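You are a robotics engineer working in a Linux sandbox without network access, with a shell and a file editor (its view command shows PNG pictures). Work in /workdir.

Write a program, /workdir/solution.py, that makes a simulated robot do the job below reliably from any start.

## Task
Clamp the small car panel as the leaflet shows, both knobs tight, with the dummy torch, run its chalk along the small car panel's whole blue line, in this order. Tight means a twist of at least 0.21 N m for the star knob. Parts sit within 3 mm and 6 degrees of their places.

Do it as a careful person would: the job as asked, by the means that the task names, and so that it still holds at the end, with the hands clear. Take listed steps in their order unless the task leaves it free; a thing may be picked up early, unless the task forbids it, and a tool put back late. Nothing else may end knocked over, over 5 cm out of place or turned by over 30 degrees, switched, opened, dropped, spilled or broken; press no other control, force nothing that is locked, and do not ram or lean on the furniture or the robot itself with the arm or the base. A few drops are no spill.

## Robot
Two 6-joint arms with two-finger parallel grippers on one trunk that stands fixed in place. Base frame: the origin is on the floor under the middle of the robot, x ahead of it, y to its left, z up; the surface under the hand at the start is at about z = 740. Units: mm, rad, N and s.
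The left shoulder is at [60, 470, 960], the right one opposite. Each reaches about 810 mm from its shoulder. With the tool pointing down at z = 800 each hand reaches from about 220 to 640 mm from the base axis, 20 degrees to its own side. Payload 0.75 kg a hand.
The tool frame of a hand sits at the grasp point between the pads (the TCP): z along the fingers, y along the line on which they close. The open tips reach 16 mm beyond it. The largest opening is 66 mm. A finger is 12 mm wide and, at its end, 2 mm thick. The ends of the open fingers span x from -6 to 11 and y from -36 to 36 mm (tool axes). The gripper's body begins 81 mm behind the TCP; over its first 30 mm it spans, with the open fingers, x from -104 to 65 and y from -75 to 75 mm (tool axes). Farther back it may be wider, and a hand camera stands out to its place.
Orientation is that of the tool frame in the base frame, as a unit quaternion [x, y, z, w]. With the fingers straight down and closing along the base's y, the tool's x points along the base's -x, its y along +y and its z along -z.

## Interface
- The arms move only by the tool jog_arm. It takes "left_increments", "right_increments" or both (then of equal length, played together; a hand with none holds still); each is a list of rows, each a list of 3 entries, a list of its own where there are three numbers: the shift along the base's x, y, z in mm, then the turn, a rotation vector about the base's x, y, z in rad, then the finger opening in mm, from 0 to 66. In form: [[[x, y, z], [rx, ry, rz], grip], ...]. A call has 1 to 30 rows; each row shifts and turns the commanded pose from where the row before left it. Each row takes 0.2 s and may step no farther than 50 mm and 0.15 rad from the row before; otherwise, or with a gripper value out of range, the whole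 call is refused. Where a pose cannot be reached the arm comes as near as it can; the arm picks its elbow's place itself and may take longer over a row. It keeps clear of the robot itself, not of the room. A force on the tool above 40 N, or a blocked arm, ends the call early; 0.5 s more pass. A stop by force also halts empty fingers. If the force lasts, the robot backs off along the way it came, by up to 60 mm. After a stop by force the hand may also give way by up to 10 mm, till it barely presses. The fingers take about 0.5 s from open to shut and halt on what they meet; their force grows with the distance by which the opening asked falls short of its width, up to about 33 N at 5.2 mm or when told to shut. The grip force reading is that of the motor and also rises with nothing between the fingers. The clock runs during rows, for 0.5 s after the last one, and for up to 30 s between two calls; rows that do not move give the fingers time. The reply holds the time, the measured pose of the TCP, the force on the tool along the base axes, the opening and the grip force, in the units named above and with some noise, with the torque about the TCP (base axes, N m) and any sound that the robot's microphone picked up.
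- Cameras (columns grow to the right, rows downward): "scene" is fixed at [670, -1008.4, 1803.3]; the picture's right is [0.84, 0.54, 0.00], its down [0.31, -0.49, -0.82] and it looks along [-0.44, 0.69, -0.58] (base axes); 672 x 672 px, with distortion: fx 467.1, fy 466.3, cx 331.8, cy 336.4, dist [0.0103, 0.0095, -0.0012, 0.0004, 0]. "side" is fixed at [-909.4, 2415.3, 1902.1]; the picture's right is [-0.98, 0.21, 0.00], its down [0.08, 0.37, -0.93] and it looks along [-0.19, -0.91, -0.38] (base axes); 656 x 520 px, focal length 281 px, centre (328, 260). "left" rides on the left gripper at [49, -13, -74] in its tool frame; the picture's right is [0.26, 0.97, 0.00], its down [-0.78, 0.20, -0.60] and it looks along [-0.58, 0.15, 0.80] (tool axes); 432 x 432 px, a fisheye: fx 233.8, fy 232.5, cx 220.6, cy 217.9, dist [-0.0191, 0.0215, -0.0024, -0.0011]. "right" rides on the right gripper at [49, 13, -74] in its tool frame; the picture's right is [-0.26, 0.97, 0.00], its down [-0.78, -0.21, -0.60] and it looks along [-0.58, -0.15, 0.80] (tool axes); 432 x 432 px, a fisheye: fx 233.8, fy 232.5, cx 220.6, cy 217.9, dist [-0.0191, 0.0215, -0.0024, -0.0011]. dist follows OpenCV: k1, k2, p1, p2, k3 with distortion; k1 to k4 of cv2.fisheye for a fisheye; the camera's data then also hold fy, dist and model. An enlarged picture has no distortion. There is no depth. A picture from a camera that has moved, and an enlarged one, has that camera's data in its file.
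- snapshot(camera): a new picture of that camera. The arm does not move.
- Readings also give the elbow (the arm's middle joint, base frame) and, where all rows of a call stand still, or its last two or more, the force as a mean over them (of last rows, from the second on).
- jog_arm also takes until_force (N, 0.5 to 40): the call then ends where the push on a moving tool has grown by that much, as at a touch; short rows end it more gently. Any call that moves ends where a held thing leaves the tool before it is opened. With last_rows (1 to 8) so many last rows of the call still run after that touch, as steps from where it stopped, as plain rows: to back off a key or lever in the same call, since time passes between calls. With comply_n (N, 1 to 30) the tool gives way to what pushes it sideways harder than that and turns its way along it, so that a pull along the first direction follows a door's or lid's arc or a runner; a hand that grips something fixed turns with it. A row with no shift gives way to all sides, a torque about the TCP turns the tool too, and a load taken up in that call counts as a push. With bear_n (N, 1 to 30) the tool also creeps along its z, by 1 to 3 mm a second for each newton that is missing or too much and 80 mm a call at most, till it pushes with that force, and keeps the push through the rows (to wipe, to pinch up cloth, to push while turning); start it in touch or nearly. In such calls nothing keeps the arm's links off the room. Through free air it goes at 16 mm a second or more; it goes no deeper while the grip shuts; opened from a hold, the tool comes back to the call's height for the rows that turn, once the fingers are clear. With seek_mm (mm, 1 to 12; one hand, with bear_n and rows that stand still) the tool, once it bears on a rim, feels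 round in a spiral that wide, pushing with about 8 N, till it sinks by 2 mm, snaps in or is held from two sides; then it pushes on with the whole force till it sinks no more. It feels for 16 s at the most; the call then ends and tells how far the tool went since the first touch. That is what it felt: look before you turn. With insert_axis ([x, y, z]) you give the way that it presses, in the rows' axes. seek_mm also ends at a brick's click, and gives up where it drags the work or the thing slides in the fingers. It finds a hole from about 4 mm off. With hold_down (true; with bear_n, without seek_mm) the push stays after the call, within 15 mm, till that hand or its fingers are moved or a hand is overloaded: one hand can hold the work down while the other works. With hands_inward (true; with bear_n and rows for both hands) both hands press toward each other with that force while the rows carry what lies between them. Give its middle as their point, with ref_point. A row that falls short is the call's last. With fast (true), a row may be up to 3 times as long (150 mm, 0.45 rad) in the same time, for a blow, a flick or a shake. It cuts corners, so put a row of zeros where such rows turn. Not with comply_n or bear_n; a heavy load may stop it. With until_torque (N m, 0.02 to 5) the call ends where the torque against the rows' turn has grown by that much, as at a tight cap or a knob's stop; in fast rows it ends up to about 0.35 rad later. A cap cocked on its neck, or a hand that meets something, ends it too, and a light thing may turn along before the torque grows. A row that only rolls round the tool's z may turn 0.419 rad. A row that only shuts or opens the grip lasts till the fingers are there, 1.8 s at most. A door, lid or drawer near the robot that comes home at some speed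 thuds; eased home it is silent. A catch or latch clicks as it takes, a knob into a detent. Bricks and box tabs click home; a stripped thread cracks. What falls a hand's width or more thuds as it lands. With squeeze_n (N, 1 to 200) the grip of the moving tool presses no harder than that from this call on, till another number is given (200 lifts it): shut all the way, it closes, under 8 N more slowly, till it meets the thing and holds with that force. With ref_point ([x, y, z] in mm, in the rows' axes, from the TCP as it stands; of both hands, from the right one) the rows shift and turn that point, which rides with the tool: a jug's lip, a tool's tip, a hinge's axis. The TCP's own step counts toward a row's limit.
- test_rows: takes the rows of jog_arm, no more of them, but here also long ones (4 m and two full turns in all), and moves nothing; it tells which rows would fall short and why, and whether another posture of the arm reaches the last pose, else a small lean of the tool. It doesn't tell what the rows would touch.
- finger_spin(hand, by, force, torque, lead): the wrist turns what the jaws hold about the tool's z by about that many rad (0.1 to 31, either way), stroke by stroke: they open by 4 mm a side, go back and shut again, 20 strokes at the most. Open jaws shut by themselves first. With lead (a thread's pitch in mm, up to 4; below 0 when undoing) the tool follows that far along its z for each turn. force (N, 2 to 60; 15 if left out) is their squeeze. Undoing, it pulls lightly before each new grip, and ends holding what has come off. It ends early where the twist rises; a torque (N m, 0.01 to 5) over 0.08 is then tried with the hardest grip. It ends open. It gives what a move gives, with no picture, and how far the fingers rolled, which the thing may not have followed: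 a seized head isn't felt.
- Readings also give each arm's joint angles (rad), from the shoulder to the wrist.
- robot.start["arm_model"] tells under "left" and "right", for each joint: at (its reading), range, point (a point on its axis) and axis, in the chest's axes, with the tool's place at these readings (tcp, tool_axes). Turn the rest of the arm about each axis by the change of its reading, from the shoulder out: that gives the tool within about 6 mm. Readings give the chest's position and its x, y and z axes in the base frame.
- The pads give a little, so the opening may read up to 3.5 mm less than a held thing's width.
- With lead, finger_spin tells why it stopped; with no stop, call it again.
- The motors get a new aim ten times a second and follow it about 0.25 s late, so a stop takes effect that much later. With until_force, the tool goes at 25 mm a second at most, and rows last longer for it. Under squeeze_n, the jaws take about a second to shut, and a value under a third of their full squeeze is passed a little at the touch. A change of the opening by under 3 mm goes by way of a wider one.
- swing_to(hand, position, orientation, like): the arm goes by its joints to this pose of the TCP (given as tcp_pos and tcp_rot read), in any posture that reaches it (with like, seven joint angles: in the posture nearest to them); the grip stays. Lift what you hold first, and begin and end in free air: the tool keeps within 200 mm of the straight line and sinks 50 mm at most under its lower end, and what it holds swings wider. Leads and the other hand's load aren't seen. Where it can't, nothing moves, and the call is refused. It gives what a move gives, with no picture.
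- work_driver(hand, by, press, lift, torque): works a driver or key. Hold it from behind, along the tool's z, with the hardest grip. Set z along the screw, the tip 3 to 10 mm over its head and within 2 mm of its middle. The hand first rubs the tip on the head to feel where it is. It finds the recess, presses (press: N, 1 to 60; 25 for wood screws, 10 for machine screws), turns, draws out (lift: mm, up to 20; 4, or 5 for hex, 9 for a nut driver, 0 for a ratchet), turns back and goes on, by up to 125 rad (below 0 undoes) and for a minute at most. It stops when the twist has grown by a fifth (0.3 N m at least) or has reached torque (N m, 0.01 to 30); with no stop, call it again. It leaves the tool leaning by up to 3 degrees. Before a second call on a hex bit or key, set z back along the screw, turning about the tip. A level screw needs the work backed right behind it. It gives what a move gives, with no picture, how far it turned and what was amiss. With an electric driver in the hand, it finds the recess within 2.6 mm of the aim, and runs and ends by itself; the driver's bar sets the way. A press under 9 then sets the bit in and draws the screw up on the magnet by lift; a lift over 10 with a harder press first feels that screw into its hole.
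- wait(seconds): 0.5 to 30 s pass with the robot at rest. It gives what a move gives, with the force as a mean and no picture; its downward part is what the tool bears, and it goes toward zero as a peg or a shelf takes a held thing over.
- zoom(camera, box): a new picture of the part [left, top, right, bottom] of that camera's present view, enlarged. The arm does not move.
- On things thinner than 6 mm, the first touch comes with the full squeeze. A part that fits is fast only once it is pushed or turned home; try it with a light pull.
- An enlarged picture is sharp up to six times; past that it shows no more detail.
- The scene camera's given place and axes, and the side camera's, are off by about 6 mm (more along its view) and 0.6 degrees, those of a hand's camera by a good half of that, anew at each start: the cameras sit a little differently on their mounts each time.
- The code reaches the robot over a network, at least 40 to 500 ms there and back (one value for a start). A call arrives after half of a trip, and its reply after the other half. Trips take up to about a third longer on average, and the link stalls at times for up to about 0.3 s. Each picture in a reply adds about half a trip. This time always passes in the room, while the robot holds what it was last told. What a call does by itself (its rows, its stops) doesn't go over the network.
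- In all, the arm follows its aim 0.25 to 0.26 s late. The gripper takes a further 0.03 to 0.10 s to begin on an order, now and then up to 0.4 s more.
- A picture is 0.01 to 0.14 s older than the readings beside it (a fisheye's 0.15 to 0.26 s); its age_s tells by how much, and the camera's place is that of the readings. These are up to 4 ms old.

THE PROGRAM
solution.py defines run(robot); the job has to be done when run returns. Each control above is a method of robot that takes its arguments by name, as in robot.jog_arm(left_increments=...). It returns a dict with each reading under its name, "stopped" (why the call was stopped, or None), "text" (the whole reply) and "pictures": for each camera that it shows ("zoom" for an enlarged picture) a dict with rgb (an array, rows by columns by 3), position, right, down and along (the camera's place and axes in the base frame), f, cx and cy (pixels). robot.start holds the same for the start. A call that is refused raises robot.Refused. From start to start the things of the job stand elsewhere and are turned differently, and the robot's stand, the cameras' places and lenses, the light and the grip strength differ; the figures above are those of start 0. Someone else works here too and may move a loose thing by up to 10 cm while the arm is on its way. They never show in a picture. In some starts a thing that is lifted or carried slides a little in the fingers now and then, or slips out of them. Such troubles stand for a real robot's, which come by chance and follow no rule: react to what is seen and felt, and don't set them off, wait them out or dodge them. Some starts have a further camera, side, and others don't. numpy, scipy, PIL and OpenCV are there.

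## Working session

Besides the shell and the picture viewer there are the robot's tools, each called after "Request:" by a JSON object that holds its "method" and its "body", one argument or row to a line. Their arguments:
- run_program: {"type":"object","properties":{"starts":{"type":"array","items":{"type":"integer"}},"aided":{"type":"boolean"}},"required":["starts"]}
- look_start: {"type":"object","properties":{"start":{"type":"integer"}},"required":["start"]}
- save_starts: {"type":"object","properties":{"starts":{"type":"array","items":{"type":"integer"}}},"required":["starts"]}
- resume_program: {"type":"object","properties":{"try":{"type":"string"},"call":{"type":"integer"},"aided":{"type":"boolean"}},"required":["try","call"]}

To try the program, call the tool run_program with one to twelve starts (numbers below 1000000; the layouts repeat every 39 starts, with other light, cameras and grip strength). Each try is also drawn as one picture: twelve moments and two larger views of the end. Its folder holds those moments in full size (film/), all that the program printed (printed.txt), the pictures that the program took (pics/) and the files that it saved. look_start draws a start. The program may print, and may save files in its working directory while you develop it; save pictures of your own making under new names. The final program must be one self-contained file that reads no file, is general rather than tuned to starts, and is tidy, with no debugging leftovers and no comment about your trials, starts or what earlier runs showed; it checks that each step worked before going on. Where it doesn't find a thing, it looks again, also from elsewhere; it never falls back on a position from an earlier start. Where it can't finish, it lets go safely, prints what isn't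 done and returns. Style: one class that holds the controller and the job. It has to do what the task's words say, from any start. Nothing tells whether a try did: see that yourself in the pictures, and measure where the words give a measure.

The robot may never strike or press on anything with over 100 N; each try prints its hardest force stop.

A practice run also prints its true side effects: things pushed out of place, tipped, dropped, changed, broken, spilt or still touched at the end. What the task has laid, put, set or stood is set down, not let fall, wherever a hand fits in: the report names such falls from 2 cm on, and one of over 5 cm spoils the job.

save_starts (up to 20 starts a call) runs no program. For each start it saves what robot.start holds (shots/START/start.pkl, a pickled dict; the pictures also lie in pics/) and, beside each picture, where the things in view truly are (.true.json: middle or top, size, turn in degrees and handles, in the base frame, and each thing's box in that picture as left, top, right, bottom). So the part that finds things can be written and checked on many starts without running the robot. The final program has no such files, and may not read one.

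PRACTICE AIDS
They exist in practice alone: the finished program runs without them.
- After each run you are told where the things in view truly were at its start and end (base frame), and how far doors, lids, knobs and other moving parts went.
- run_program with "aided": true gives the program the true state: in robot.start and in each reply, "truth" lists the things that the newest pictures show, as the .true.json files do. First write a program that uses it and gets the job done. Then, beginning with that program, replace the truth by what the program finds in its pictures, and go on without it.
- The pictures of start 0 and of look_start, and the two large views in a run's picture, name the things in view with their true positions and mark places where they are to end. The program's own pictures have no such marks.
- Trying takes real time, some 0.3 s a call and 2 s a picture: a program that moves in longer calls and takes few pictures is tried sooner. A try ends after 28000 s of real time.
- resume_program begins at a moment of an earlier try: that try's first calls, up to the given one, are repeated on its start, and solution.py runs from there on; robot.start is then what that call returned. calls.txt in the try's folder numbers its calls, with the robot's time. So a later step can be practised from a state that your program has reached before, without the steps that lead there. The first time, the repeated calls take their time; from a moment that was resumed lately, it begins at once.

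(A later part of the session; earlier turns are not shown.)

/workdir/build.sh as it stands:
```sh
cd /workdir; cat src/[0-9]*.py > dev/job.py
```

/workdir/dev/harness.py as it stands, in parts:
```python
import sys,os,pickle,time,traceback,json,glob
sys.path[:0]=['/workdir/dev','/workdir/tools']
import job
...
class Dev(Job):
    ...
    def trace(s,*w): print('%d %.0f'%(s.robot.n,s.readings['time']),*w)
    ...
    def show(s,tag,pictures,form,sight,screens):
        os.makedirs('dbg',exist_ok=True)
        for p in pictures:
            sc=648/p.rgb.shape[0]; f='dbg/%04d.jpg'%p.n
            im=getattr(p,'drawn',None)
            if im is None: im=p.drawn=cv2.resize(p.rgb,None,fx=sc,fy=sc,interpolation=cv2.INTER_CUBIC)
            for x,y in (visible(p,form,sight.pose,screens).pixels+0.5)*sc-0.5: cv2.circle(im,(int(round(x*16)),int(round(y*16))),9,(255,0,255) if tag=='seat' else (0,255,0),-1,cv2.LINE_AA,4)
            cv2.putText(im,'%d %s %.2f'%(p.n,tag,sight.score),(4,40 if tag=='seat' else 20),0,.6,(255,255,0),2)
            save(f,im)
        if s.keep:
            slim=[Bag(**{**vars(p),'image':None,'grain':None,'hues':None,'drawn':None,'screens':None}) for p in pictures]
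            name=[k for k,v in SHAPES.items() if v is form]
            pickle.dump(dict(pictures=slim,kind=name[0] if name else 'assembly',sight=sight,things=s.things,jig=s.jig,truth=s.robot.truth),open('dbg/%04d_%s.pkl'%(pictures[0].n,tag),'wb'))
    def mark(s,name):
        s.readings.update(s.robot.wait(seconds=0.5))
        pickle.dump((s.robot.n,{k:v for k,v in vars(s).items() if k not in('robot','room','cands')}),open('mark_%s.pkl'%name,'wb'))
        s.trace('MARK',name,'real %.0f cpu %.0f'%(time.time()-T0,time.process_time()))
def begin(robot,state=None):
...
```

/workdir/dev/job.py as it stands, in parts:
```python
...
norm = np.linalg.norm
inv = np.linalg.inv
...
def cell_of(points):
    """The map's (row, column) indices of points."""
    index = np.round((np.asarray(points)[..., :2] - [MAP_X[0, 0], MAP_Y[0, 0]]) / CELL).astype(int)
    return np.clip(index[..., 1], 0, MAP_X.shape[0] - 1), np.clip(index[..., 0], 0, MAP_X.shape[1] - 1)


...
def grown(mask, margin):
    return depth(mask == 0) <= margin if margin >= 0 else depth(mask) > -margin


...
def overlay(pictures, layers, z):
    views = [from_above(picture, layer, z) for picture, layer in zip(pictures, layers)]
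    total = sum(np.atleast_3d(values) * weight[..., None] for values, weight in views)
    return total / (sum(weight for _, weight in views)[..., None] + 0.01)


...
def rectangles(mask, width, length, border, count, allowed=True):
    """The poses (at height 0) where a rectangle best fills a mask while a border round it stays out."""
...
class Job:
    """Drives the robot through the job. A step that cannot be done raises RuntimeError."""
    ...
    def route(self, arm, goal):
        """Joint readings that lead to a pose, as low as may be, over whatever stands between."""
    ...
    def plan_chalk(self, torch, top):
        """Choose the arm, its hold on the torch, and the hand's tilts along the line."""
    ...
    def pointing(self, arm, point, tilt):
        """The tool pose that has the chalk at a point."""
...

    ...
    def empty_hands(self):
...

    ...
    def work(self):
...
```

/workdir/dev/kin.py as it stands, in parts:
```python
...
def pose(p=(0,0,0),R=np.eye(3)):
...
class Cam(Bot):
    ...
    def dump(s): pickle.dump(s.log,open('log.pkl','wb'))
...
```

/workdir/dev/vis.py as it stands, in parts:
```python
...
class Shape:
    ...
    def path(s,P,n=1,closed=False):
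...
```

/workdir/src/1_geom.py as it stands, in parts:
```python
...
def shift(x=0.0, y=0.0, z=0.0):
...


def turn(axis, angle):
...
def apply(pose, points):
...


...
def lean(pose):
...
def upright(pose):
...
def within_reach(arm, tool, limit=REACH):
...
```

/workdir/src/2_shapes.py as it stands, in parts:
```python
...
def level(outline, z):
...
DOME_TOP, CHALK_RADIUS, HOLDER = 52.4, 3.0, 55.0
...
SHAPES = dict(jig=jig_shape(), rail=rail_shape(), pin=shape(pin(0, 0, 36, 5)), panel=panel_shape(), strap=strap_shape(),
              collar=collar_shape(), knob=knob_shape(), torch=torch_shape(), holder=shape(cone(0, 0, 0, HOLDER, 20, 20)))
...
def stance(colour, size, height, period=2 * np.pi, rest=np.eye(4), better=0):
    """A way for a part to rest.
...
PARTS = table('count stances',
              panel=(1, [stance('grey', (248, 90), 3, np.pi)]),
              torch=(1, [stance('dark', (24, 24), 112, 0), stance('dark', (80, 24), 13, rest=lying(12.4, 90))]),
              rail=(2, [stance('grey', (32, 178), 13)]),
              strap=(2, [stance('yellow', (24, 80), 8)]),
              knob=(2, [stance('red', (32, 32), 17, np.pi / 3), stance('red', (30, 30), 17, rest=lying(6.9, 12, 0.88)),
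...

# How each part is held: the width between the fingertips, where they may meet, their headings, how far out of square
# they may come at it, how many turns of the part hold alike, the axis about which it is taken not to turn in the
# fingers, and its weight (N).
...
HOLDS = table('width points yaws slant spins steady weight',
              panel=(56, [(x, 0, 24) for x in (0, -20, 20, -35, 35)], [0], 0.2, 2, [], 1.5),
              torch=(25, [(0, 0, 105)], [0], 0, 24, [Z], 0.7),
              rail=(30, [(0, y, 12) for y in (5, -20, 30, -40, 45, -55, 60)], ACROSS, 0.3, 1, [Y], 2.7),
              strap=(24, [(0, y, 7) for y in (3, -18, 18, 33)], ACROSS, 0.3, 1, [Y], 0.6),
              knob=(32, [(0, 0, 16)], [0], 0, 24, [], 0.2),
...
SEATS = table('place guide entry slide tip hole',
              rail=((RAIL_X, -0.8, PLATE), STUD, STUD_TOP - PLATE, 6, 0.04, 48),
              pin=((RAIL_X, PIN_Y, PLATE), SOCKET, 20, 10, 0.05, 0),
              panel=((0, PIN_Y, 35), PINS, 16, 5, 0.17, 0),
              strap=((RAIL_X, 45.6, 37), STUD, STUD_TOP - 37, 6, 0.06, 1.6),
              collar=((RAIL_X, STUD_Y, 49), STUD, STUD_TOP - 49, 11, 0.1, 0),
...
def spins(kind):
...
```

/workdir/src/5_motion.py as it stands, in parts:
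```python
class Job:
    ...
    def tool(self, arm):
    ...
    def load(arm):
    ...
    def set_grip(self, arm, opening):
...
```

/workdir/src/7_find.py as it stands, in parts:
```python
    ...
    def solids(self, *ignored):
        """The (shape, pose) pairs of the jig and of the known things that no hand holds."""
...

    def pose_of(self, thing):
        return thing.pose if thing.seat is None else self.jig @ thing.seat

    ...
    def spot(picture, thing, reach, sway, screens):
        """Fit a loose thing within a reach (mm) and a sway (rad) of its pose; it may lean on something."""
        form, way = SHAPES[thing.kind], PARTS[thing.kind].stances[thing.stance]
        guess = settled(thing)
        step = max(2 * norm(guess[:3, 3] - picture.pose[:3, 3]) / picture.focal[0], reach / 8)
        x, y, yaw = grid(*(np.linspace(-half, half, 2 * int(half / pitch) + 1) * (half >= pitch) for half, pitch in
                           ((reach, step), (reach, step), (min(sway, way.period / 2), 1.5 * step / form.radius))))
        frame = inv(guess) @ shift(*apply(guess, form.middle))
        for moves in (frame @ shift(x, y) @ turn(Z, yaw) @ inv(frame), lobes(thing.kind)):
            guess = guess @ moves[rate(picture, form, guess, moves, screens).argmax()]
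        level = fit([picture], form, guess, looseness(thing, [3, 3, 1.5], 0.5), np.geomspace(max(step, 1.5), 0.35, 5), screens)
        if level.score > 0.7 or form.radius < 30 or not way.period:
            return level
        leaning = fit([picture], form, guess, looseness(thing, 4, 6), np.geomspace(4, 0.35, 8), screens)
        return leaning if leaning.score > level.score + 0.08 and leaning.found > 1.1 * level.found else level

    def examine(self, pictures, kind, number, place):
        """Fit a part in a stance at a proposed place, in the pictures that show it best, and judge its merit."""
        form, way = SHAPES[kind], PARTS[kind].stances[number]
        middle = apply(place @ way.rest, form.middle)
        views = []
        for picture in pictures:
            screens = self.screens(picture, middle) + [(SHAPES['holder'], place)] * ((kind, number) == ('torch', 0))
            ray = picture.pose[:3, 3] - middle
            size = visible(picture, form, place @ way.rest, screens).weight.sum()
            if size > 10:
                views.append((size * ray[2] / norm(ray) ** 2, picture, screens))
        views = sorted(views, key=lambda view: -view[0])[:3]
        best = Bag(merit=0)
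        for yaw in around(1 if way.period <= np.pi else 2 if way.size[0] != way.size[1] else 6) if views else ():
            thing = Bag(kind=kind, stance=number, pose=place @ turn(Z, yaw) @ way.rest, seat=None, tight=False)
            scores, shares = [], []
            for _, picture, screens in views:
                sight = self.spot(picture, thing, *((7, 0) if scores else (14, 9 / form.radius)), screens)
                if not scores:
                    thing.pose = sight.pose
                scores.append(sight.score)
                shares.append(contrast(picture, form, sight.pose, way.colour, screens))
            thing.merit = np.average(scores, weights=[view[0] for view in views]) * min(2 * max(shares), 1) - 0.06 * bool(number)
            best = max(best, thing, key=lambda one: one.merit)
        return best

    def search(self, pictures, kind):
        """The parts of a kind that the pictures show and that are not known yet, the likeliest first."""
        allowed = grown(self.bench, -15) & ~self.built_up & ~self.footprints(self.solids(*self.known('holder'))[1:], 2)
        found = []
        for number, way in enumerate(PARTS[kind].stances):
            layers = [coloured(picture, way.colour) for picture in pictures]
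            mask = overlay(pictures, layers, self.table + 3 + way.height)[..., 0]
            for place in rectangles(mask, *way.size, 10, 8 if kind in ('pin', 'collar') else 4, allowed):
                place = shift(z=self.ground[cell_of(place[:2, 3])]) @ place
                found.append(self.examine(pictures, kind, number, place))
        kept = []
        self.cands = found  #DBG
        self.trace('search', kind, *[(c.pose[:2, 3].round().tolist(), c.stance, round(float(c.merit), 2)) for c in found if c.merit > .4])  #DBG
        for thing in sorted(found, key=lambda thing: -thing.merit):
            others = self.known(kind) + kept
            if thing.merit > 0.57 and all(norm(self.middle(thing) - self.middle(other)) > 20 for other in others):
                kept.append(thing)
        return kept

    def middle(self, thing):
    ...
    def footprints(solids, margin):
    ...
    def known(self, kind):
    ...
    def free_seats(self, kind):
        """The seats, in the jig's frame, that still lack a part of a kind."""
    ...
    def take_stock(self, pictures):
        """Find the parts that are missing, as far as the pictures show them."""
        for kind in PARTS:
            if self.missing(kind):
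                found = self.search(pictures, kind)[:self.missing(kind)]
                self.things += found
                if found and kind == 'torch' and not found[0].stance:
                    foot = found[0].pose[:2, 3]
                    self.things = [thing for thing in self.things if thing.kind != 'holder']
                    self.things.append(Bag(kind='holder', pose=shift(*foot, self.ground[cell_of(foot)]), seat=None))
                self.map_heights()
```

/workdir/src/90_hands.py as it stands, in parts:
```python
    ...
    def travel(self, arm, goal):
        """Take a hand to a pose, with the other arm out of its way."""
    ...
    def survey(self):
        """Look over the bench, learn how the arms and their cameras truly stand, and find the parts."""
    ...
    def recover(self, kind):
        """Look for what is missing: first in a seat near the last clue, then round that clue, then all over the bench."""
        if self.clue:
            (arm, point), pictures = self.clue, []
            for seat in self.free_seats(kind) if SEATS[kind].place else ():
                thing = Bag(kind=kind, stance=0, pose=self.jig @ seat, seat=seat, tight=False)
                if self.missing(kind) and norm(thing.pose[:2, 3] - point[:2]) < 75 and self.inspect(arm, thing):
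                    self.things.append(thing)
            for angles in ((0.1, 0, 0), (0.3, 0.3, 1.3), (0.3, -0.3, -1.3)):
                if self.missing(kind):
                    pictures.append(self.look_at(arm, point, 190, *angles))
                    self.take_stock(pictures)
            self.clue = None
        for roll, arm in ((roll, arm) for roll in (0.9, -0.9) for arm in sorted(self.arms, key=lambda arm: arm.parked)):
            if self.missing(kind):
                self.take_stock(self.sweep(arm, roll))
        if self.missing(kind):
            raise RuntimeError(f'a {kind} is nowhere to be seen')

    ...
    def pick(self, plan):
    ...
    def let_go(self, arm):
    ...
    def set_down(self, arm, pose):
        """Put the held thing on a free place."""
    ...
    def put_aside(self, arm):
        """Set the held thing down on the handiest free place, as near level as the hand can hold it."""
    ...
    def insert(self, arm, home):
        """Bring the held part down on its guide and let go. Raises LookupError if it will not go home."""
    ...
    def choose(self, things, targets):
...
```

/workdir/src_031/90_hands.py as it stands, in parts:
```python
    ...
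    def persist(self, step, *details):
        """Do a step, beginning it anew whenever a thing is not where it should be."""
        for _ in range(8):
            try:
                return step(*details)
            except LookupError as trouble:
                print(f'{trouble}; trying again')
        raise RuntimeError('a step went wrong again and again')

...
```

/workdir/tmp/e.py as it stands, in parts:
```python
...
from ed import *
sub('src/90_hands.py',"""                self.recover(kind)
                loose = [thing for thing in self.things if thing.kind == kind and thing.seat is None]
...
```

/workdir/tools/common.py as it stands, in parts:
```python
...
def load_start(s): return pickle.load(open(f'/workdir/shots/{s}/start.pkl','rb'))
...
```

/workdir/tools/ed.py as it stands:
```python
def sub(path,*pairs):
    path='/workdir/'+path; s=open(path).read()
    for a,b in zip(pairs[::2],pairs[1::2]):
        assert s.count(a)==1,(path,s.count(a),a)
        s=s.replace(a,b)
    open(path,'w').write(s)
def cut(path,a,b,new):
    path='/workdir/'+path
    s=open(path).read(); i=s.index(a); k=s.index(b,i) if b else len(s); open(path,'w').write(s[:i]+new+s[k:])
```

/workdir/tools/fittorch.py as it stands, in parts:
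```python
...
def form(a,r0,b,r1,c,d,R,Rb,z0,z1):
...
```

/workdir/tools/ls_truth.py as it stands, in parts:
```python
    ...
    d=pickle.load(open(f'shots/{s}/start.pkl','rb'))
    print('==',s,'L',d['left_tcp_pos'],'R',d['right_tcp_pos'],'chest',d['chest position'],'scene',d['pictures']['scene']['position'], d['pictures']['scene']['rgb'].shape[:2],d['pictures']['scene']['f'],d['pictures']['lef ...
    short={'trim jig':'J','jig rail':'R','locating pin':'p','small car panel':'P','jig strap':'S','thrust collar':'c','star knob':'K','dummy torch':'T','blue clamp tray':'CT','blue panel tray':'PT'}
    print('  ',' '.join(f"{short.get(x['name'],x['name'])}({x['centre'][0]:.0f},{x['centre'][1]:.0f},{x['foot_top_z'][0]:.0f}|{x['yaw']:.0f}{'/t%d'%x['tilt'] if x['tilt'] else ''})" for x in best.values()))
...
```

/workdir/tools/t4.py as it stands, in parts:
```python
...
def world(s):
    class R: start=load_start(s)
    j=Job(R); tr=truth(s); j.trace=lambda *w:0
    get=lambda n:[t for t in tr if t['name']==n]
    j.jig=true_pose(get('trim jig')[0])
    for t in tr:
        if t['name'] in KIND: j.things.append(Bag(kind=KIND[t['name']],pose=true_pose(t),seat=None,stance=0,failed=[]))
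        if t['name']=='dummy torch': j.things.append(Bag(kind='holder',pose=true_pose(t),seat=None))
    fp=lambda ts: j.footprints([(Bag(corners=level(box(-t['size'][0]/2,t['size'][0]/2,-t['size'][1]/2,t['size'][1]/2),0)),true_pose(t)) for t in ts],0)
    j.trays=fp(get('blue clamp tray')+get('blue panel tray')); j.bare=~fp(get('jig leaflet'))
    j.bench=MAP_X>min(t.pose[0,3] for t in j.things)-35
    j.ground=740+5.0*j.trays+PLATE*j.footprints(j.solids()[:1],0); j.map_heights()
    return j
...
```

```bash
cd /workdir/tools && python3 - <<'E'
from ed import *
sub('src/2_shapes.py',"stance('dark', (24, 24), 112, 0)","stance('dark', (20, 20), 128, 0)")
sub('src/7_find.py',"if level.score > 0.7 or form.radius < 30 or not way.period:","if level.score > 0.75 or form.radius < 30 or not thing.fallen:",
"""thing = Bag(kind=kind, stance=number, pose=place @ turn(Z, yaw) @ way.rest, seat=None, tight=False)""",
"""thing = self.new_thing(kind, place @ turn(Z, yaw) @ way.rest, number)""",
"""            mask = overlay(pictures, layers, self.table + 3 + way.height)[..., 0]
            for place in rectangles(mask, *way.size, 10, 8 if kind in ('pin', 'collar') else 4, allowed):
                place = shift(z=self.ground[cell_of(place[:2, 3])]) @ place
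                found.append(self.examine(pictures, kind, number, place))
""","""            mask = overlay(pictures, layers, ground + way.height)[..., 0]
            for place in rectangles(mask, *way.size, 10, 4 if max(way.size) > 30 else 8, allowed):
                found.append(self.examine(pictures, kind, number, shift(z=ground[cell_of(place[:2, 3])]) @ place))
""","""        allowed = grown(self.bench, -15) & ~self.built_up & ~self.footprints(self.solids(*self.known('holder'))[1:], 2)
        found = []
""","""        allowed, ground, found = grown(self.bench, -15) & ~self.built_up, self.ground, []
        for thing in self.things:
            area = self.footprints([(SHAPES[thing.kind], self.pose_of(thing))], 2)
            if thing.seat is not None and thing.kind in FLAT_TOPS and thing.kind != kind:
                ground = np.maximum(ground, area * (self.pose_of(thing)[Z, 3] + FLAT_TOPS[thing.kind]))
            elif thing.kind != 'holder':
                allowed &= ~area
""","""    def pose_of(self, thing):""","""    def new_thing(self, kind, pose, number=0, seat=None):
        return Bag(kind=kind, pose=pose, stance=number, seat=seat, fallen=self.clue is not None, tight=False)

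    def pose_of(self, thing):""",
"""Bag(kind='holder', pose=shift(*foot, self.ground[cell_of(foot)]), seat=None)""","""self.new_thing('holder', shift(*foot, self.ground[cell_of(foot)]))""")
sub('src/90_hands.py',"Bag(kind=kind, stance=0, pose=self.jig @ seat, seat=seat, tight=False)","self.new_thing(kind, self.jig @ seat, seat=seat)")
sub('src/2_shapes.py',"""
# How each part is held""","""FLAT_TOPS = dict(rail=20, panel=2, strap=12)

# How each part is held""")
sub('dev/harness.py',"""    def mark(s,name):""","""    def slim(s): return {k:v for k,v in vars(s).items() if k not in('robot','room','cands') and not callable(v)}
    def take_stock(s,pictures):
        os.makedirs('dbg',exist_ok=True); keep=[a.sample for a in s.arms]
        P=[Bag(**{**vars(p),'image':None,'grain':None,'hues':None,'drawn':None,'screens':None}) for p in pictures]
        for a in s.arms: a.sample=None
        pickle.dump((s.slim(),P,s.robot.truth),open('dbg/%04d_stock.pkl'%s.robot.n,'wb'))
        for a,k in zip(s.arms,keep): a.sample=k
        Job.take_stock(s,pictures)
    def mark(s,name):""","{k:v for k,v in vars(s).items() if k not in('robot','room','cands')}),open('mark","s.slim()),open('mark",
"""            pickle.dump(dict(pictures=slim,""","""            for p in slim: p.arm=Bag(**{**vars(p.arm),'sample':None})
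            pickle.dump(dict(pictures=slim,""")
E
sh ../build.sh; cd ..; python3 - <<'E'
import json;print(json.dumps(json.load(open('/workdir/shots/1/pics/000_scene.true.json'))['things'][:3])[:900])
E
cat > dev/drop.py <<'E'
import sys; sys.path.insert(0,'/workdir/dev')
from harness import *
from common import load_start
NAME={'jig rail':'rail','locating pin':'pin','small car panel':'panel','jig strap':'strap','thrust collar':'collar','star knob':'knob','dummy torch':'torch'}
def which(robot): return min(range(20),key=lambda s:norm(np.subtract(load_start(s)['left_tcp_pos'],robot.start['left_tcp_pos']))+norm(np.subtract(load_start(s)['right_tcp_pos'],robot.start['right_tcp_pos'])))
def arm_drop(j,rng):
    j.armed=None
    def follow(arm,route,pace=35.,rests=0):
        if j.armed and arm.held is not None and len(route)==3 and pace==25:
            f=rng.uniform(*j.armed); j.armed=None
            Job.follow(j,arm,[route[0],route[0]+f*(route[1]-route[0])],pace)
            j.trace('DROP',arm.held.kind,round(f,2),apply(j.tool(arm)@arm.in_hand,SHAPES[arm.held.kind].middle))
            j.set_grip(arm,min(66,HOLDS[arm.held.kind].width+5)); j.set_grip(arm,0)
            j.trace('NOT DROPPED')
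        return Job.follow(j,arm,route,pace,rests)
    j.follow=follow
def targets(j,kind):
    if kind=='torch': return j.known('holder')[0].pose@spins('torch')
    return j.jig@np.concatenate([seat@spins(kind) for seat in j.free_seats(kind)])
def trial(j,thing,span):
    kind=thing.kind; others=[t for t in j.known(kind) if t is not thing]
    try:
        if kind=='torch':
            top=j.jig@shift(*SEATS['panel'].place)@shift(z=DOME_TOP); plan=j.plan_chalk(thing,top); j.pick(plan); j.armed=span
            j.travel(plan.arm,j.pointing(plan.arm,apply(top,[0,0,22]),plan.tilts[3]))
        else:
            plan=j.choose([thing],targets(j,kind)); j.pick(plan); j.armed=span
            j.travel(plan.arm,within_reach(plan.arm,shift(z=SEATS[kind].entry+20 if plan.direct else 22)@plan.goal@inv(plan.arm.in_hand)))
    except LookupError as e: print(e)
    j.armed=None
    def again():
        j.recover(kind)
        for _ in range(4):
            t=[t for t in j.known(kind) if not any(t is o for o in others)][0]
            j.trace('FOUND',kind,t.stance,j.middle(t),round(float(lean(t.pose)),2),[(x['centre'],x.get('size'),x.get('tilt')) for x in j.robot.truth if NAME.get(x['name'])==kind])
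            if t.seat is not None: return
            plan=j.choose([t],targets(j,kind)); j.pick(plan)
            if plan.direct: break
            j.set_down(plan.arm,plan.goal)
        if kind=='torch': j.insert(plan.arm,upright(plan.goal))
        else: j.put_aside(plan.arm)
    for _ in range(3):
        try: j.empty_hands(); again(); j.trace('RECOVERED',kind); return
        except LookupError as e: print(e,'; trying again')
    raise RuntimeError('gave up')
def run(robot):
    s=which(robot); j=begin(robot); rng=np.random.default_rng(s)
    try:
        if s in NORMAL: return j.work()
        j.survey(); j.mark('parts'); arm_drop(j,rng); j.sweep=lambda *a:(_ for _ in()).throw(RuntimeError('not found near clue'))
        kinds=['knob','collar','pin','strap','torch','rail','panel']
        if s in BUILT:
            for k in('rail','pin','panel'): j.persist(j.mount,k)
            j.mark('panel'); kinds=['knob','collar','strap','knob','collar','torch']
        for kind in kinds:
            for n,thing in enumerate(j.known(kind)):
                if thing.seat is not None: continue
                try: trial(j,thing,(.75,1) if n==0 else (.1,.9))
                except Exception as e:
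                    traceback.print_exc(file=sys.stdout); j.trace('FAILED',kind,e); PARTS[kind].count=len(j.known(kind)); j.clue=None
                    for a in j.arms:
                        if a.held is not None: j.let_go(a)
    except Exception: traceback.print_exc(file=sys.stdout); print(traceback.format_exc().splitlines()[-1],file=sys.__stdout__); j.mark('error')
NORMAL=(5,8,13,18); BUILT=(2,3)
E
cp dev/drop.py solution.py; cat tools/t4.py | head -40
```

```text
[{"name": "trim jig", "centre": [496.0, 101.0, 777.0], "size": [300.0, 210.0, 73.0], "yaw": -87.0, "tilt": 0, "foot_top_z": [740.0, 813.0], "box": [90, 362, 135, 380]}, {"name": "jig rail", "centre": [437.0, 485.0, 756.0], "size": [30.0, 178.0, 22.0], "yaw": -90.0, "tilt": 0, "foot_top_z": [745.0, 767.0], "box": [83, 384, 114, 390]}, {"name": "locating pin", "centre": [685.0, 310.0, 758.0], "size": [10.0, 10.0, 36.0], "yaw": -42.0, "tilt": 0, "foot_top_z": [740.0, 776.0]}]
from off import *
def world(s):
    class R: start=load_start(s)
    j=Job(R); tr=truth(s); j.trace=lambda *w:0
    get=lambda n:[t for t in tr if t['name']==n]
    j.jig=true_pose(get('trim jig')[0])
    for t in tr:
        if t['name'] in KIND: j.things.append(Bag(kind=KIND[t['name']],pose=true_pose(t),seat=None,stance=0,failed=[]))
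        if t['name']=='dummy torch': j.things.append(Bag(kind='holder',pose=true_pose(t),seat=None))
    fp=lambda ts: j.footprints([(Bag(corners=level(box(-t['size'][0]/2,t['size'][0]/2,-t['size'][1]/2,t['size'][1]/2),0)),true_pose(t)) for t in ts],0)
    j.trays=fp(get('blue clamp tray')+get('blue panel tray')); j.bare=~fp(get('jig leaflet'))
    j.bench=MAP_X>min(t.pose[0,3] for t in j.things)-35
    j.ground=740+5.0*j.trays+PLATE*j.footprints(j.solids()[:1],0); j.map_heights()
    return j
def tilt_of(h): return np.degrees(-np.arcsin(h[2,0]))
if __name__=='__main__':
  for s in map(int,sys.argv[1:]):
    j=world(s); t0=time.time(); out=[]
    for kind,seat in list(SEATS.items())[:6]:
        sides=[1,-1][:PARTS[kind].count]
        while sides:
            loose=[t for t in j.things if t.kind==kind and t.seat is None]
            if not loose: out.append(kind+'?'); break
            T=np.array([j.jig@shift(*np.multiply(seat.place,[sd,1,1])) for sd in sides])
            T=(T[:,None]@spins(kind)).reshape(-1,4,4)
            for leaning in (0,1):
                p=min((j.plan(t,T,leaning) for t in loose),key=lambda p:p.cost)
                if p.cost<8: break
            if not np.isfinite(p.cost): out.append(kind.upper()+'!!'); loose[0].seat=shift(*np.multiply(seat.place,[sides.pop(),1,1])); continue
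            out.append('%s:%s%.0f/%.0f%s'%(kind[:2],p.arm.name[0].upper(),tilt_of(p.hold),p.cost,(str((untwist(p.take@inv(p.hold))[3:]*57).round().astype(int)) if norm(p.take-p.hold)>.01 else '')+('' if p.direct else '>')))
            if p.direct:
                p.thing.seat=inv(j.jig)@p.goal; sides.remove(1 if p.thing.seat[0,3]>-50 else -1)
                if kind=='knob':
                    p.thing.pose=p.goal; j.trace=lambda *w:out.append(str(w[1:]).replace('np.float64',''))
                    try: j.plan_stroke(p.thing)
                    except RuntimeError: out.append('STROKE!!')
            else: p.thing.pose=p.goal
    print(s,'%.0fs'%(time.time()-t0),*out,flush=True)
```

```bash
cd /workdir/tools && python3 - <<'E'
from ed import *
sub('tools/t4.py',"j.bare=~fp(get('jig leaflet'))","j.bare=~fp(get('jig leaflet')); j.shaded=j.bare&False")
E
cat > lint.py <<'E'
import ast,sys,builtins,collections
src=open(sys.argv[1]).read(); T=ast.parse(src)
top=set(dir(builtins))
for n in T.body:
    if isinstance(n,(ast.FunctionDef,ast.ClassDef)): top.add(n.name)
    elif isinstance(n,(ast.Import,ast.ImportFrom)): top|={a.asname or a.name for a in n.names}
    else: top|={x.id for x in ast.walk(n) if isinstance(x,ast.Name) and isinstance(x.ctx,ast.Store)}
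loads=collections.Counter(x.id for x in ast.walk(T) if isinstance(x,ast.Name) and isinstance(x.ctx,ast.Load))
attrs=collections.Counter(x.attr for x in ast.walk(T) if isinstance(x,ast.Attribute) and isinstance(x.ctx,ast.Load))
print('unused globals',[n for n in top-set(dir(builtins)) if not loads[n]])
C=[n for n in T.body if isinstance(n,ast.ClassDef)][0]; M={m.name for m in C.body if isinstance(m,ast.FunctionDef)}
print('unused methods',[m for m in M if not attrs[m]])
sets={x.attr for x in ast.walk(T) if isinstance(x,ast.Attribute) and isinstance(x.ctx,ast.Store)}
print('unknown self',{x.attr for x in ast.walk(C) if isinstance(x,ast.Attribute) and getattr(x.value,'id','')=='self'}-M-sets,'set never read',[a for a in sets if not attrs[a]])
for f in [n for n in T.body+C.body if isinstance(n,ast.FunctionDef)]:
    st={x.id for x in ast.walk(f) if isinstance(x,ast.Name) and isinstance(x.ctx,ast.Store)}|{x.arg for x in ast.walk(f) if isinstance(x,ast.arg)}|{x.name for x in ast.walk(f) if isinstance(x,(ast.FunctionDef,ast.ExceptHandler)) and x is not f and x.name}
    ld={x.id for x in ast.walk(f) if isinstance(x,ast.Name) and isinstance(x.ctx,ast.Load)}
    if ld-st-top: print(f.name,'undefined',ld-st-top)
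    if st-ld-{'_','self'}: print(f.name,'unused',st-ld-{'_','self'})
    if st&top-{'_'}: print(f.name,'shadows',st&top-{'_'})
print('lines',src.count('\n'),'long',[i+1 for i,l in enumerate(src.splitlines()) if len(l)>120 and '#DBG' not in l])
E
python3 lint.py ../dev/job.py
(python3 t4.py 8 17 5 1 2 > ../tmp/c1.txt 2>&1 & python3 t4.py 18 13 4 7 9 > ../tmp/c2.txt 2>&1; wait); cat ../tmp/c1.txt ../tmp/c2.txt | cut -c1-520
```

```text
unused globals ['unproject', 'run']
unused methods ['__init__']
unknown self {'mark'} set never read ['cands']
shift shadows {'x', 'y'}
inverse shadows {'x', 'y'}
hand_balls shadows {'x', 'y'}
circle shadows {'x', 'y'}
level shadows {'outline'}
edge shadows {'piece'}
rim shadows {'outline'}
ring shadows {'x', 'y'}
cone shadows {'x', 'y'}
prism shadows {'outline', 'x', 'piece', 'y'}
jig_shape shadows {'x', 'y'}
pin shadows {'x'}
blue_line shadows {'x'}
dome shadows {'x', 'y'}
strap_shape shadows {'outline'}
knob_shape shadows {'outline'}
is_tight shadows {'twist'}
project shadows {'x', 'y'}
hidden shadows {'rate'}
outline shadows {'x', 'y'}
patch shadows {'x', 'y'}
picture shadows {'box'}
spot shadows {'x', 'level', 'y'}
free_seats shadows {'x'}
free_places shadows {'x', 'y'}
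sweep shadows {'x', 'y'}
insert shadows {'x', 'y'}
show unused {'data'}
lines 1822 long [114, 351, 667, 775, 842, 948, 950, 1003, 1031, 1071, 1084, 1131, 1163, 1185, 1215, 1328, 1346, 1370, 1398, 1441, 1475, 1646]
8 26s ra:L-27/2 ra:L14/7> ra:R54/5 pi:L23/6 pi:L23/15> pi:R54/13 pa:L45/12[0 0 6] st:R18/3> st:L32/0 st:R18/5> st:R54/2 co:L18/0 co:R50/1 kn:R41/0 ('right', (6.7), 60, 'tilt', 40) knob?
17 30s ra:L14/0 ra:L9/12> ra:L50/9 pi:L0/2 pi:L41/10 pa:L23/0 st:L14/0 st:R18/8> st:L50/6 co:R54/1 co:R32/4> co:L45/1 kn:L36/0 ('left', (6.1), 60, 'tilt', 34) kn:R45/1 ('left', (1.5), 240, 'tilt', 17)
5 15s ra:L36/1 ra:L45/9[0 0 9]> ra:R41/1 pi:R0/2 pin? pa:L50/3 st:R23/0 st:R9/5> st:L45/2 co:R23/0 co:R23/4> co:L50/1 kn:R23/0 ('right', (3.3), 120, 'tilt', 34) kn:R23/3> kn:L36/0 ('left', (6.5), 60, 'tilt', 40)
1 11s ra:L9/0 ra:L9/3> ra:L45/1 pi:L27/4> pi:L0/2 pi:L50/9> pi:R18/5 pa:L18/0 st:L36/3 st:R45/3 co:L18/0 co:R45/2 kn:R41/0 ('left', (6.4), 60, 'tilt', 40) kn:R36/3> kn:L18/0 ('left', (1.7), 240, 'tilt', 0)
2 7s ra:L14/0 ra:L9/3> ra:R36/0 pi:L0/3 pi:L18/6> pi:R14/4 pa:L41/0 st:R41/1 st:R18/3> st:L27/0 co:R41/1 co:R18/3> co:L27/0 kn:L23/0 ('left', (3.7), 120, 'tilt', 40) kn:R32/0 ('right', (6.3), 60, 'tilt', 40)
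18 15s ra:L27/1 ra:L9/5> ra:L50/2 pi:R0/2 pi:R50/15 pa:L45/13 st:R27/1 st:R5/4> st:L45/1 co:R27/0 co:R18/3> co:L50/1 kn:R18/0 ('left', (3.1), 120, 'tilt', 29) kn:R27/3> kn:L41/0 ('left', (6.7), 60, 'tilt', 46)
13 12s ra:L14/0 ra:L9/3> ra:R41/0 pi:L5/3 pi:R32/7 pa:L41/1 st:R18/3> st:L27/0 STRAP!! co:L27/0 co:R50/1 kn:R41/0 ('right', (6.7), 60, 'tilt', 46) kn:R18/3> kn:L27/0 ('left', (3.6), 120, 'tilt', 40)
4 10s ra:L14/0 ra:L9/3> ra:R32/0 pi:L0/2 pi:R14/4 pa:L27/0 st:R36/1 st:R23/3> st:L18/0 co:L23/0 co:R41/1 kn:R32/0 ('right', (6.2), 60, 'tilt', 34) kn:R50/4> kn:L18/0 ('left', (3.1), 120, 'tilt', 29)
7 18s ra:L14/0 ra:L9/3> ra:R27/0 pi:L0/2 pin? pa:L27/0 st:R9/3> st:L18/0 st:R9/3> st:R36/1 co:L18/0 co:R36/1 kn:R54/7 ('right', (6.1), 60, 'tilt', 34) knob?
9 16s ra:L14/0 ra:L-23/4> ra:R41/1 pi:L0/2 pi:L18/6> pi:R14/4 pa:L36/0 st:R41/1 st:R45/5> st:L27/0 co:R45/1 co:R18/3> co:L27/0 kn:L23/0 ('left', (3.7), 120, 'tilt', 40) kn:R32/0 ('right', (6.2), 60, 'tilt', 34)
```

Request:
{"method": "run_program", "body": {
  "starts": [0,7,2,3,5,8,13,18],
  "aided": true
}}

```text
start 0: the program ran to its end; ended at 923 s after 610 calls; force stops 0; side effects: none; picture: runs/035_start0/film.png
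truly, at the start (base frame, mm): trim jig middle [505.0, -5.0, 777.0], turned -94.0 degrees; jig rail middle [409.0, 393.0, 756.0], turned -90.0 degrees; locating pin middle [411.0, 263.0, 763.0], turned 70.0 degrees; jig rail middle [408.0, 318.0, 756.0], turned -90.0 degrees; locating pin middle [335.0, 198.0, 763.0], turned -71.0 degrees; small car panel middle [556.0, 322.0, 771.0], turned -90.0 degrees; jig strap middle [396.0, -266.0, 751.0], turned 17.0 degrees; jig strap middle [315.0, 37.0, 746.0], turned 146.0 degrees; thrust collar middle [313.0, -321.0, 744.0], turned 66.0 degrees; thrust collar middle [511.0, -417.0, 744.0], turned -10.0 degrees; star knob middle [519.0, -294.0, 756.0], turned -26.0 degrees; star knob middle [582.0, -387.0, 752.0], turned 77.0 degrees; dummy torch middle [581.0, -318.0, 810.0], turned -90.0 degrees; blue clamp tray middle [497.0, -277.0, 772.0], turned -90.0 degrees; blue panel tray middle [456.0, 322.0, 749.0], turned -90.0 degrees
truly, at the end (base frame, mm):

start 7: the program ran to its end; ended at 915 s after 530 calls; force stops 0; side effects: none; picture: runs/035_start7/film.png
truly, at the start (base frame, mm): trim jig middle [505.0, 45.0, 777.0], turned -90.0 degrees; jig rail middle [437.0, 435.0, 756.0], turned -90.0 degrees; locating pin middle [302.0, 188.0, 758.0], turned -10.0 degrees; jig rail middle [437.0, 360.0, 756.0], turned -90.0 degrees; small car panel middle [585.0, 365.0, 771.0], turned -90.0 degrees; jig strap middle [400.0, -280.0, 751.0], turned 125.0 degrees; jig strap middle [310.0, -199.0, 746.0], turned 155.0 degrees; thrust collar middle [325.0, -46.0, 744.0], turned 108.0 degrees; thrust collar middle [343.0, -385.0, 744.0], turned 37.0 degrees; star knob middle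 [665.0, -66.0, 751.0], turned 128.0 degrees; dummy torch middle [554.0, -275.0, 810.0], turned -90.0 degrees; blue clamp tray middle [470.0, -235.0, 772.0], turned -90.0 degrees; blue panel tray middle [485.0, 365.0, 749.0], turned -90.0 degrees
truly, at the end (base frame, mm): trim jig middle [505.0, 45.0, 777.0], turned -90.0 degrees; jig rail middle [509.0, 184.0, 777.0], turned 14.0 degrees; jig rail middle [497.0, 130.0, 788.0], turned -51.0 degrees; locating pin middle [556.0, -399.0, 758.0], turned 54.0 degrees; small car panel middle [502.0, 78.0, 813.0], turned -86.0 degrees; jig strap middle [333.0, 133.0, 746.0], turned 161.0 degrees; jig strap middle [332.0, -20.0, 746.0], turned 160.0 degrees; thrust collar middle [316.0, -340.0, 744.0], turned 37.0 degrees; star knob middle [665.0, -66.0, 751.0], turned 128.0 degrees; star knob middle [334.0, -111.0, 751.0], turned 123.0 degrees; dummy torch middle [577.0, -169.0, 760.0], turned 143.0 degrees; black hose middle [408.0, -595.0, 744.0]; blue panel tray middle [481.0, 368.0, 749.0], turned -89.0 degrees; blue clamp tray middle [470.0, -235.0, 772.0], turned -90.0 degrees; black plug middle [543.0, -545.0, 749.0], turned -90.0 degrees; black plug middle [543.0, -645.0, 749.0], turned -90.0 degrees
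truly, parts that move: brown carton left bottom flap turns from 90 (shut) to 0 (open) degrees: 0 at the start, 0 to 0 on the way, 0 at the end; brown carton left wall turns from 90 (shut) to 0 (open) degrees: 2 at the start, 2 to 2 on the way, 2 at the end

start 2: the program ran to its end; ended at 1353 s after 836 calls; force stops 0; side effects: none; picture: runs/035_start2/film.png
truly, at the start (base frame, mm): trim jig middle [532.0, 37.0, 777.0], turned -93.0 degrees; jig rail middle [439.0, 423.0, 756.0], turned -92.0 degrees; locating pin middle [300.0, 164.0, 758.0], turned -24.0 degrees; jig rail middle [437.0, 348.0, 756.0], turned -92.0 degrees; locating pin middle [334.0, 144.0, 758.0], turned -34.0 degrees; small car panel middle [585.0, 349.0, 771.0], turned -92.0 degrees; jig strap middle [645.0, -275.0, 746.0], turned -11.0 degrees; jig strap middle [334.0, -365.0, 746.0], turned -135.0 degrees; thrust collar middle [564.0, -210.0, 749.0], turned -121.0 degrees; thrust collar middle [507.0, -166.0, 749.0], turned -71.0 degrees; star knob middle [336.0, -9.0, 751.0], turned 1.0 degrees; star knob middle [488.0, -225.0, 756.0], turned -5.0 degrees; dummy torch middle [554.0, -274.0, 810.0], turned -90.0 degrees; blue clamp tray middle [470.0, -235.0, 772.0], turned -90.0 degrees; blue panel tray middle [485.0, 351.0, 749.0], turned -92.0 degrees
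truly, at the end (base frame, mm): trim jig middle [532.0, 37.0, 777.0], turned -93.0 degrees; jig rail middle [527.0, -64.0, 766.0], turned -93.0 degrees; locating pin middle [522.0, 140.0, 773.0], turned -58.0 degrees; jig rail middle [536.0, 140.0, 766.0], turned -93.0 degrees; locating pin middle [513.0, -64.0, 773.0], turned 10.0 degrees; small car panel middle [517.0, 39.0, 801.0], turned -92.0 degrees; jig strap middle [685.0, -297.0, 752.0], turned -87.0 degrees; jig strap middle [338.0, 119.0, 746.0], turned 161.0 degrees; thrust collar middle [336.0, -91.0, 744.0], turned -43.0 degrees; thrust collar middle [559.0, 143.0, 781.0], turned -142.0 degrees; star knob middle [335.0, 23.0, 751.0], turned 179.0 degrees; star knob middle [508.0, -124.0, 759.0], turned -39.0 degrees; dummy torch middle [455.0, -113.0, 774.0], turned 71.0 degrees; blue clamp tray middle [470.0, -235.0, 772.0], turned -90.0 degrees; blue panel tray middle [485.0, 351.0, 749.0], turned -92.0 degrees; jig leaflet middle [821.0, 107.0, 873.0], turned -99.0 degrees

start 3: the program ran to its end; ended at 1286 s after 820 calls; force stops 0; side effects: none; picture: runs/035_start3/film.png
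truly, at the start (base frame, mm): trim jig middle [520.0, 28.0, 777.0], turned -89.0 degrees; jig rail middle [420.0, 436.0, 756.0], turned -89.0 degrees; locating pin middle [292.0, 91.0, 758.0], turned 16.0 degrees; jig rail middle [435.0, 371.0, 756.0], turned -91.0 degrees; locating pin middle [349.0, 310.0, 763.0], turned 161.0 degrees; small car panel middle [583.0, 374.0, 771.0], turned -91.0 degrees; jig strap middle [341.0, -46.0, 746.0], turned 82.0 degrees; jig strap middle [315.0, -148.0, 746.0], turned 155.0 degrees; thrust collar middle [343.0, -373.0, 744.0], turned -180.0 degrees; thrust collar middle [474.0, -307.0, 749.0], turned 20.0 degrees; star knob middle [371.0, 127.0, 751.0], turned -22.0 degrees; star knob middle [363.0, -237.0, 756.0], turned 151.0 degrees; dummy torch middle [554.0, -275.0, 810.0], turned -90.0 degrees; blue clamp tray middle [470.0, -235.0, 772.0], turned -90.0 degrees; blue panel tray middle [483.0, 375.0, 749.0], turned -91.0 degrees
truly, at the end (base frame, mm): trim jig middle [520.0, 28.0, 777.0], turned -89.0 degrees; jig rail middle [521.0, -74.0, 766.0], turned -89.0 degrees; locating pin middle [504.0, 130.0, 773.0], turned 107.0 degrees; jig rail middle [517.0, 130.0, 766.0], turned -89.0 degrees; locating pin middle [506.0, -74.0, 773.0], turned -168.0 degrees; small car panel middle [505.0, 28.0, 801.0], turned -90.0 degrees; jig strap middle [556.0, -74.0, 788.0], turned -5.0 degrees; jig strap middle [339.0, -77.0, 746.0], turned 20.0 degrees; thrust collar middle [339.0, -7.0, 744.0], turned -23.0 degrees; thrust collar middle [561.0, 81.0, 759.0], turned 108.0 degrees; star knob middle [523.0, 122.0, 788.0], turned -49.0 degrees; star knob middle [412.0, -140.0, 751.0], turned 25.0 degrees; dummy torch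 middle [582.0, -304.0, 810.0], turned -82.0 degrees; blue clamp tray middle [493.0, -270.0, 772.0], turned -86.0 degrees; black plug middle [543.0, -545.0, 749.0], turned -90.0 degrees; blue panel tray middle [483.0, 375.0, 749.0], turned -91.0 degrees

start 5: the program ran to its end; ended at 2332 s after 1444 calls; force stops 0; side effects: none; picture: runs/035_start5/film.png
truly, at the start (base frame, mm): trim jig middle [536.0, -62.0, 777.0], turned -88.0 degrees; jig rail middle [423.0, 363.0, 756.0], turned -88.0 degrees; jig rail middle [425.0, 288.0, 756.0], turned -88.0 degrees; locating pin middle [365.0, 9.0, 758.0], turned -108.0 degrees; small car panel middle [573.0, 297.0, 771.0], turned -88.0 degrees; jig strap middle [367.0, -125.0, 746.0], turned 9.0 degrees; jig strap middle [440.0, -337.0, 751.0], turned -93.0 degrees; thrust collar middle [330.0, -16.0, 744.0], turned 79.0 degrees; thrust collar middle [498.0, -411.0, 749.0], turned -87.0 degrees; star knob middle [488.0, -471.0, 751.0], turned 24.0 degrees; star knob middle [645.0, -269.0, 751.0], turned 158.0 degrees; dummy torch middle [552.0, -370.0, 810.0], turned -89.0 degrees; blue clamp tray middle [467.0, -332.0, 772.0], turned -89.0 degrees; black plug middle [543.0, -645.0, 749.0], turned -90.0 degrees; blue panel tray middle [473.0, 294.0, 749.0], turned -88.0 degrees
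truly, at the end (base frame, mm): trim jig middle [536.0, -62.0, 777.0], turned -88.0 degrees; jig rail middle [539.0, -164.0, 766.0], turned -88.0 degrees; locating pin middle [517.0, 40.0, 773.0], turned -54.0 degrees; jig rail middle [531.0, 40.0, 766.0], turned -88.0 degrees; locating pin middle [525.0, -164.0, 773.0], turned -144.0 degrees; small car panel middle [521.0, -61.0, 801.0], turned -88.0 degrees; jig strap middle [586.0, -162.0, 783.0], turned -87.0 degrees; jig strap middle [578.0, 42.0, 783.0], turned -87.0 degrees; thrust collar middle [587.0, -162.0, 793.0], turned 142.0 degrees; thrust collar middle [579.0, 42.0, 793.0], turned -155.0 degrees; star knob middle [587.0, -162.0, 808.0], turned -21.0 degrees; star knob middle [579.0, 42.0, 808.0], turned 99.0 degrees; dummy torch middle [557.0, -366.0, 810.0], turned -87.0 degrees; blue clamp tray middle [471.0, -330.0, 772.0], turned -88.0 degrees; black hose middle [408.0, -695.0, 744.0]; blue panel tray middle [473.0, 294.0, 749.0], turned -88.0 degrees

start 8: the program ran to its end; ended at 456 s after 293 calls; force stops 2, the hardest at 40 N; side effects: none; picture: runs/035_start8/film.png
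truly, at the start (base frame, mm): trim jig middle [620.0, 81.0, 777.0], turned 88.0 degrees; jig rail middle [490.0, 490.0, 756.0], turned -87.0 degrees; locating pin middle [600.0, 261.0, 758.0], turned 145.0 degrees; jig rail middle [493.0, 415.0, 756.0], turned -87.0 degrees; locating pin middle [412.0, 343.0, 763.0], turned -99.0 degrees; small car panel middle [641.0, 427.0, 771.0], turned -87.0 degrees; jig strap middle [358.0, -240.0, 746.0], turned -172.0 degrees; jig strap middle [465.0, -195.0, 751.0], turned -90.0 degrees; thrust collar middle [480.0, -34.0, 744.0], turned 5.0 degrees; thrust collar middle [365.0, 8.0, 744.0], turned 137.0 degrees; star knob middle [636.0, -139.0, 756.0], turned 119.0 degrees; dummy torch middle [610.0, -229.0, 810.0], turned -90.0 degrees; blue clamp tray middle [526.0, -190.0, 772.0], turned -90.0 degrees
truly, at the end (base frame, mm): trim jig middle [619.0, 80.0, 777.0], turned 88.0 degrees; jig rail middle [624.0, 182.0, 766.0], turned 88.0 degrees; locating pin middle [600.0, 261.0, 758.0], turned 145.0 degrees; jig rail middle [564.0, 27.0, 766.0], turned -174.0 degrees; locating pin middle [412.0, 343.0, 763.0], turned -99.0 degrees; small car panel middle [641.0, 427.0, 771.0], turned -87.0 degrees; jig strap middle [358.0, -240.0, 746.0], turned -172.0 degrees; jig strap middle [465.0, -195.0, 751.0], turned -90.0 degrees; thrust collar middle [480.0, -34.0, 744.0], turned 5.0 degrees; thrust collar middle [365.0, 8.0, 744.0], turned 137.0 degrees; star knob middle [636.0, -139.0, 756.0], turned 119.0 degrees; star knob middle [714.0, -260.0, 751.0], turned 50.0 degrees; dummy torch middle [610.0, -229.0, 810.0], turned -90.0 degrees; black hose middle [458.0, -545.0, 744.0]; blue panel tray middle [541.0, 422.0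, 749.0], turned -87.0 degrees; black plug middle [593.0, -495.0, 749.0], turned -90.0 degrees

start 13: the program ran to its end; ended at 1748 s after 1263 calls; force stops 0; side effects: none; picture: runs/035_start13/film.png
truly, at the start (base frame, mm): trim jig middle [548.0, 51.0, 777.0], turned -92.0 degrees; jig rail middle [445.0, 456.0, 756.0], turned -91.0 degrees; locating pin middle [483.0, 279.0, 763.0], turned 27.0 degrees; jig rail middle [444.0, 381.0, 756.0], turned -91.0 degrees; locating pin middle [340.0, 148.0, 758.0], turned 60.0 degrees; small car panel middle [592.0, 382.0, 771.0], turned -91.0 degrees; jig strap middle [441.0, -220.0, 751.0], turned 165.0 degrees; jig strap middle [662.0, -181.0, 746.0], turned -145.0 degrees; thrust collar middle [320.0, 21.0, 744.0], turned -85.0 degrees; thrust collar middle [474.0, -374.0, 744.0], turned -118.0 degrees; star knob middle [383.0, -360.0, 751.0], turned 65.0 degrees; star knob middle [349.0, -160.0, 756.0], turned 178.0 degrees; dummy torch middle [554.0, -274.0, 810.0], turned -90.0 degrees; blue clamp tray middle [470.0, -235.0, 772.0], turned -90.0 degrees
truly, at the end (base frame, mm): trim jig middle [548.0, 51.0, 777.0], turned -92.0 degrees; jig rail middle [545.0, -50.0, 766.0], turned -92.0 degrees; locating pin middle [531.0, -50.0, 773.0], turned 28.0 degrees; jig rail middle [550.0, 153.0, 766.0], turned -92.0 degrees; locating pin middle [536.0, 154.0, 773.0], turned 29.0 degrees; small car panel middle [535.0, 52.0, 801.0], turned -92.0 degrees; jig strap middle [597.0, 151.0, 783.0], turned -91.0 degrees; jig strap middle [591.0, -51.0, 783.0], turned -92.0 degrees; thrust collar middle [599.0, 152.0, 793.0], turned -87.0 degrees; thrust collar middle [593.0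, -52.0, 793.0], turned 170.0 degrees; star knob middle [598.0, 152.0, 808.0], turned 3.0 degrees; star knob middle [592.0, -52.0, 808.0], turned 76.0 degrees; dummy torch middle [555.0, -274.0, 810.0], turned -90.0 degrees; black hose middle [408.0, -595.0, 744.0]; blue panel tray middle [492.0, 385.0, 749.0], turned -91.0 degrees; black plug middle [543.0, -545.0, 749.0], turned -90.0 degrees

start 18: the program ran to its end; ended at 488 s after 290 calls; force stops 0; side effects: none; picture: runs/035_start18/film.png
truly, at the start (base frame, mm): trim jig middle [524.0, -9.0, 777.0], turned 19.0 degrees; jig rail middle [431.0, 373.0, 756.0], turned -85.0 degrees; locating pin middle [322.0, 83.0, 758.0], turned -94.0 degrees; jig rail middle [437.0, 299.0, 756.0], turned -85.0 degrees; locating pin middle [299.0, -81.0, 758.0], turned -38.0 degrees; small car panel middle [584.0, 315.0, 771.0], turned -85.0 degrees; jig strap middle [353.0, -465.0, 746.0], turned -90.0 degrees; jig strap middle [475.0, -457.0, 746.0], turned 69.0 degrees; thrust collar middle [498.0, -200.0, 749.0], turned 97.0 degrees; thrust collar middle [309.0, -348.0, 744.0], turned 39.0 degrees; star knob middle [443.0, -269.0, 756.0], turned 27.0 degrees; star knob middle [664.0, -227.0, 751.0], turned -98.0 degrees; dummy torch middle [567.0, -316.0, 810.0], turned -91.0 degrees; blue clamp tray middle [484.0, -274.0, 772.0], turned -91.0 degrees; blue panel tray middle [484.0, 307.0, 749.0], turned -85.0 degrees; black hose middle [408.0, -645.0, 744.0]
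truly, at the end (base frame, mm): trim jig middle [524.0, -9.0, 777.0], turned 19.0 degrees; jig rail middle [621.0, 24.0, 766.0], turned 19.0 degrees; locating pin middle [626.0, 10.0, 773.0], turned 31.0 degrees; jig rail middle [428.0, -44.0, 766.0], turned 20.0 degrees; locating pin middle [433.0, -57.0, 773.0], turned -123.0 degrees; small car panel middle [584.0, 315.0, 771.0], turned -85.0 degrees; jig strap middle [353.0, -465.0, 746.0], turned -90.0 degrees; jig strap middle [475.0, -457.0, 746.0], turned 69.0 degrees; thrust collar middle [498.0, -200.0, 749.0], turned 97.0 degrees; thrust collar middle [309.0, -348.0, 744.0], turned 39.0 degrees; star knob middle [443.0, -269.0, 756.0], turned 27.0 degrees; star knob middle [664.0, -227.0, 751.0], turned -98.0 degrees; dummy torch middle [567.0, -316.0, 810.0], turned -91.0 degrees; black hose middle [408.0, -645.0, 744.0]; blue panel tray middle [484.0, 307.0, 749.0], turned -85.0 degrees; blue clamp tray middle [484.0, -274.0, 772.0], turned -91.0 degrees
```

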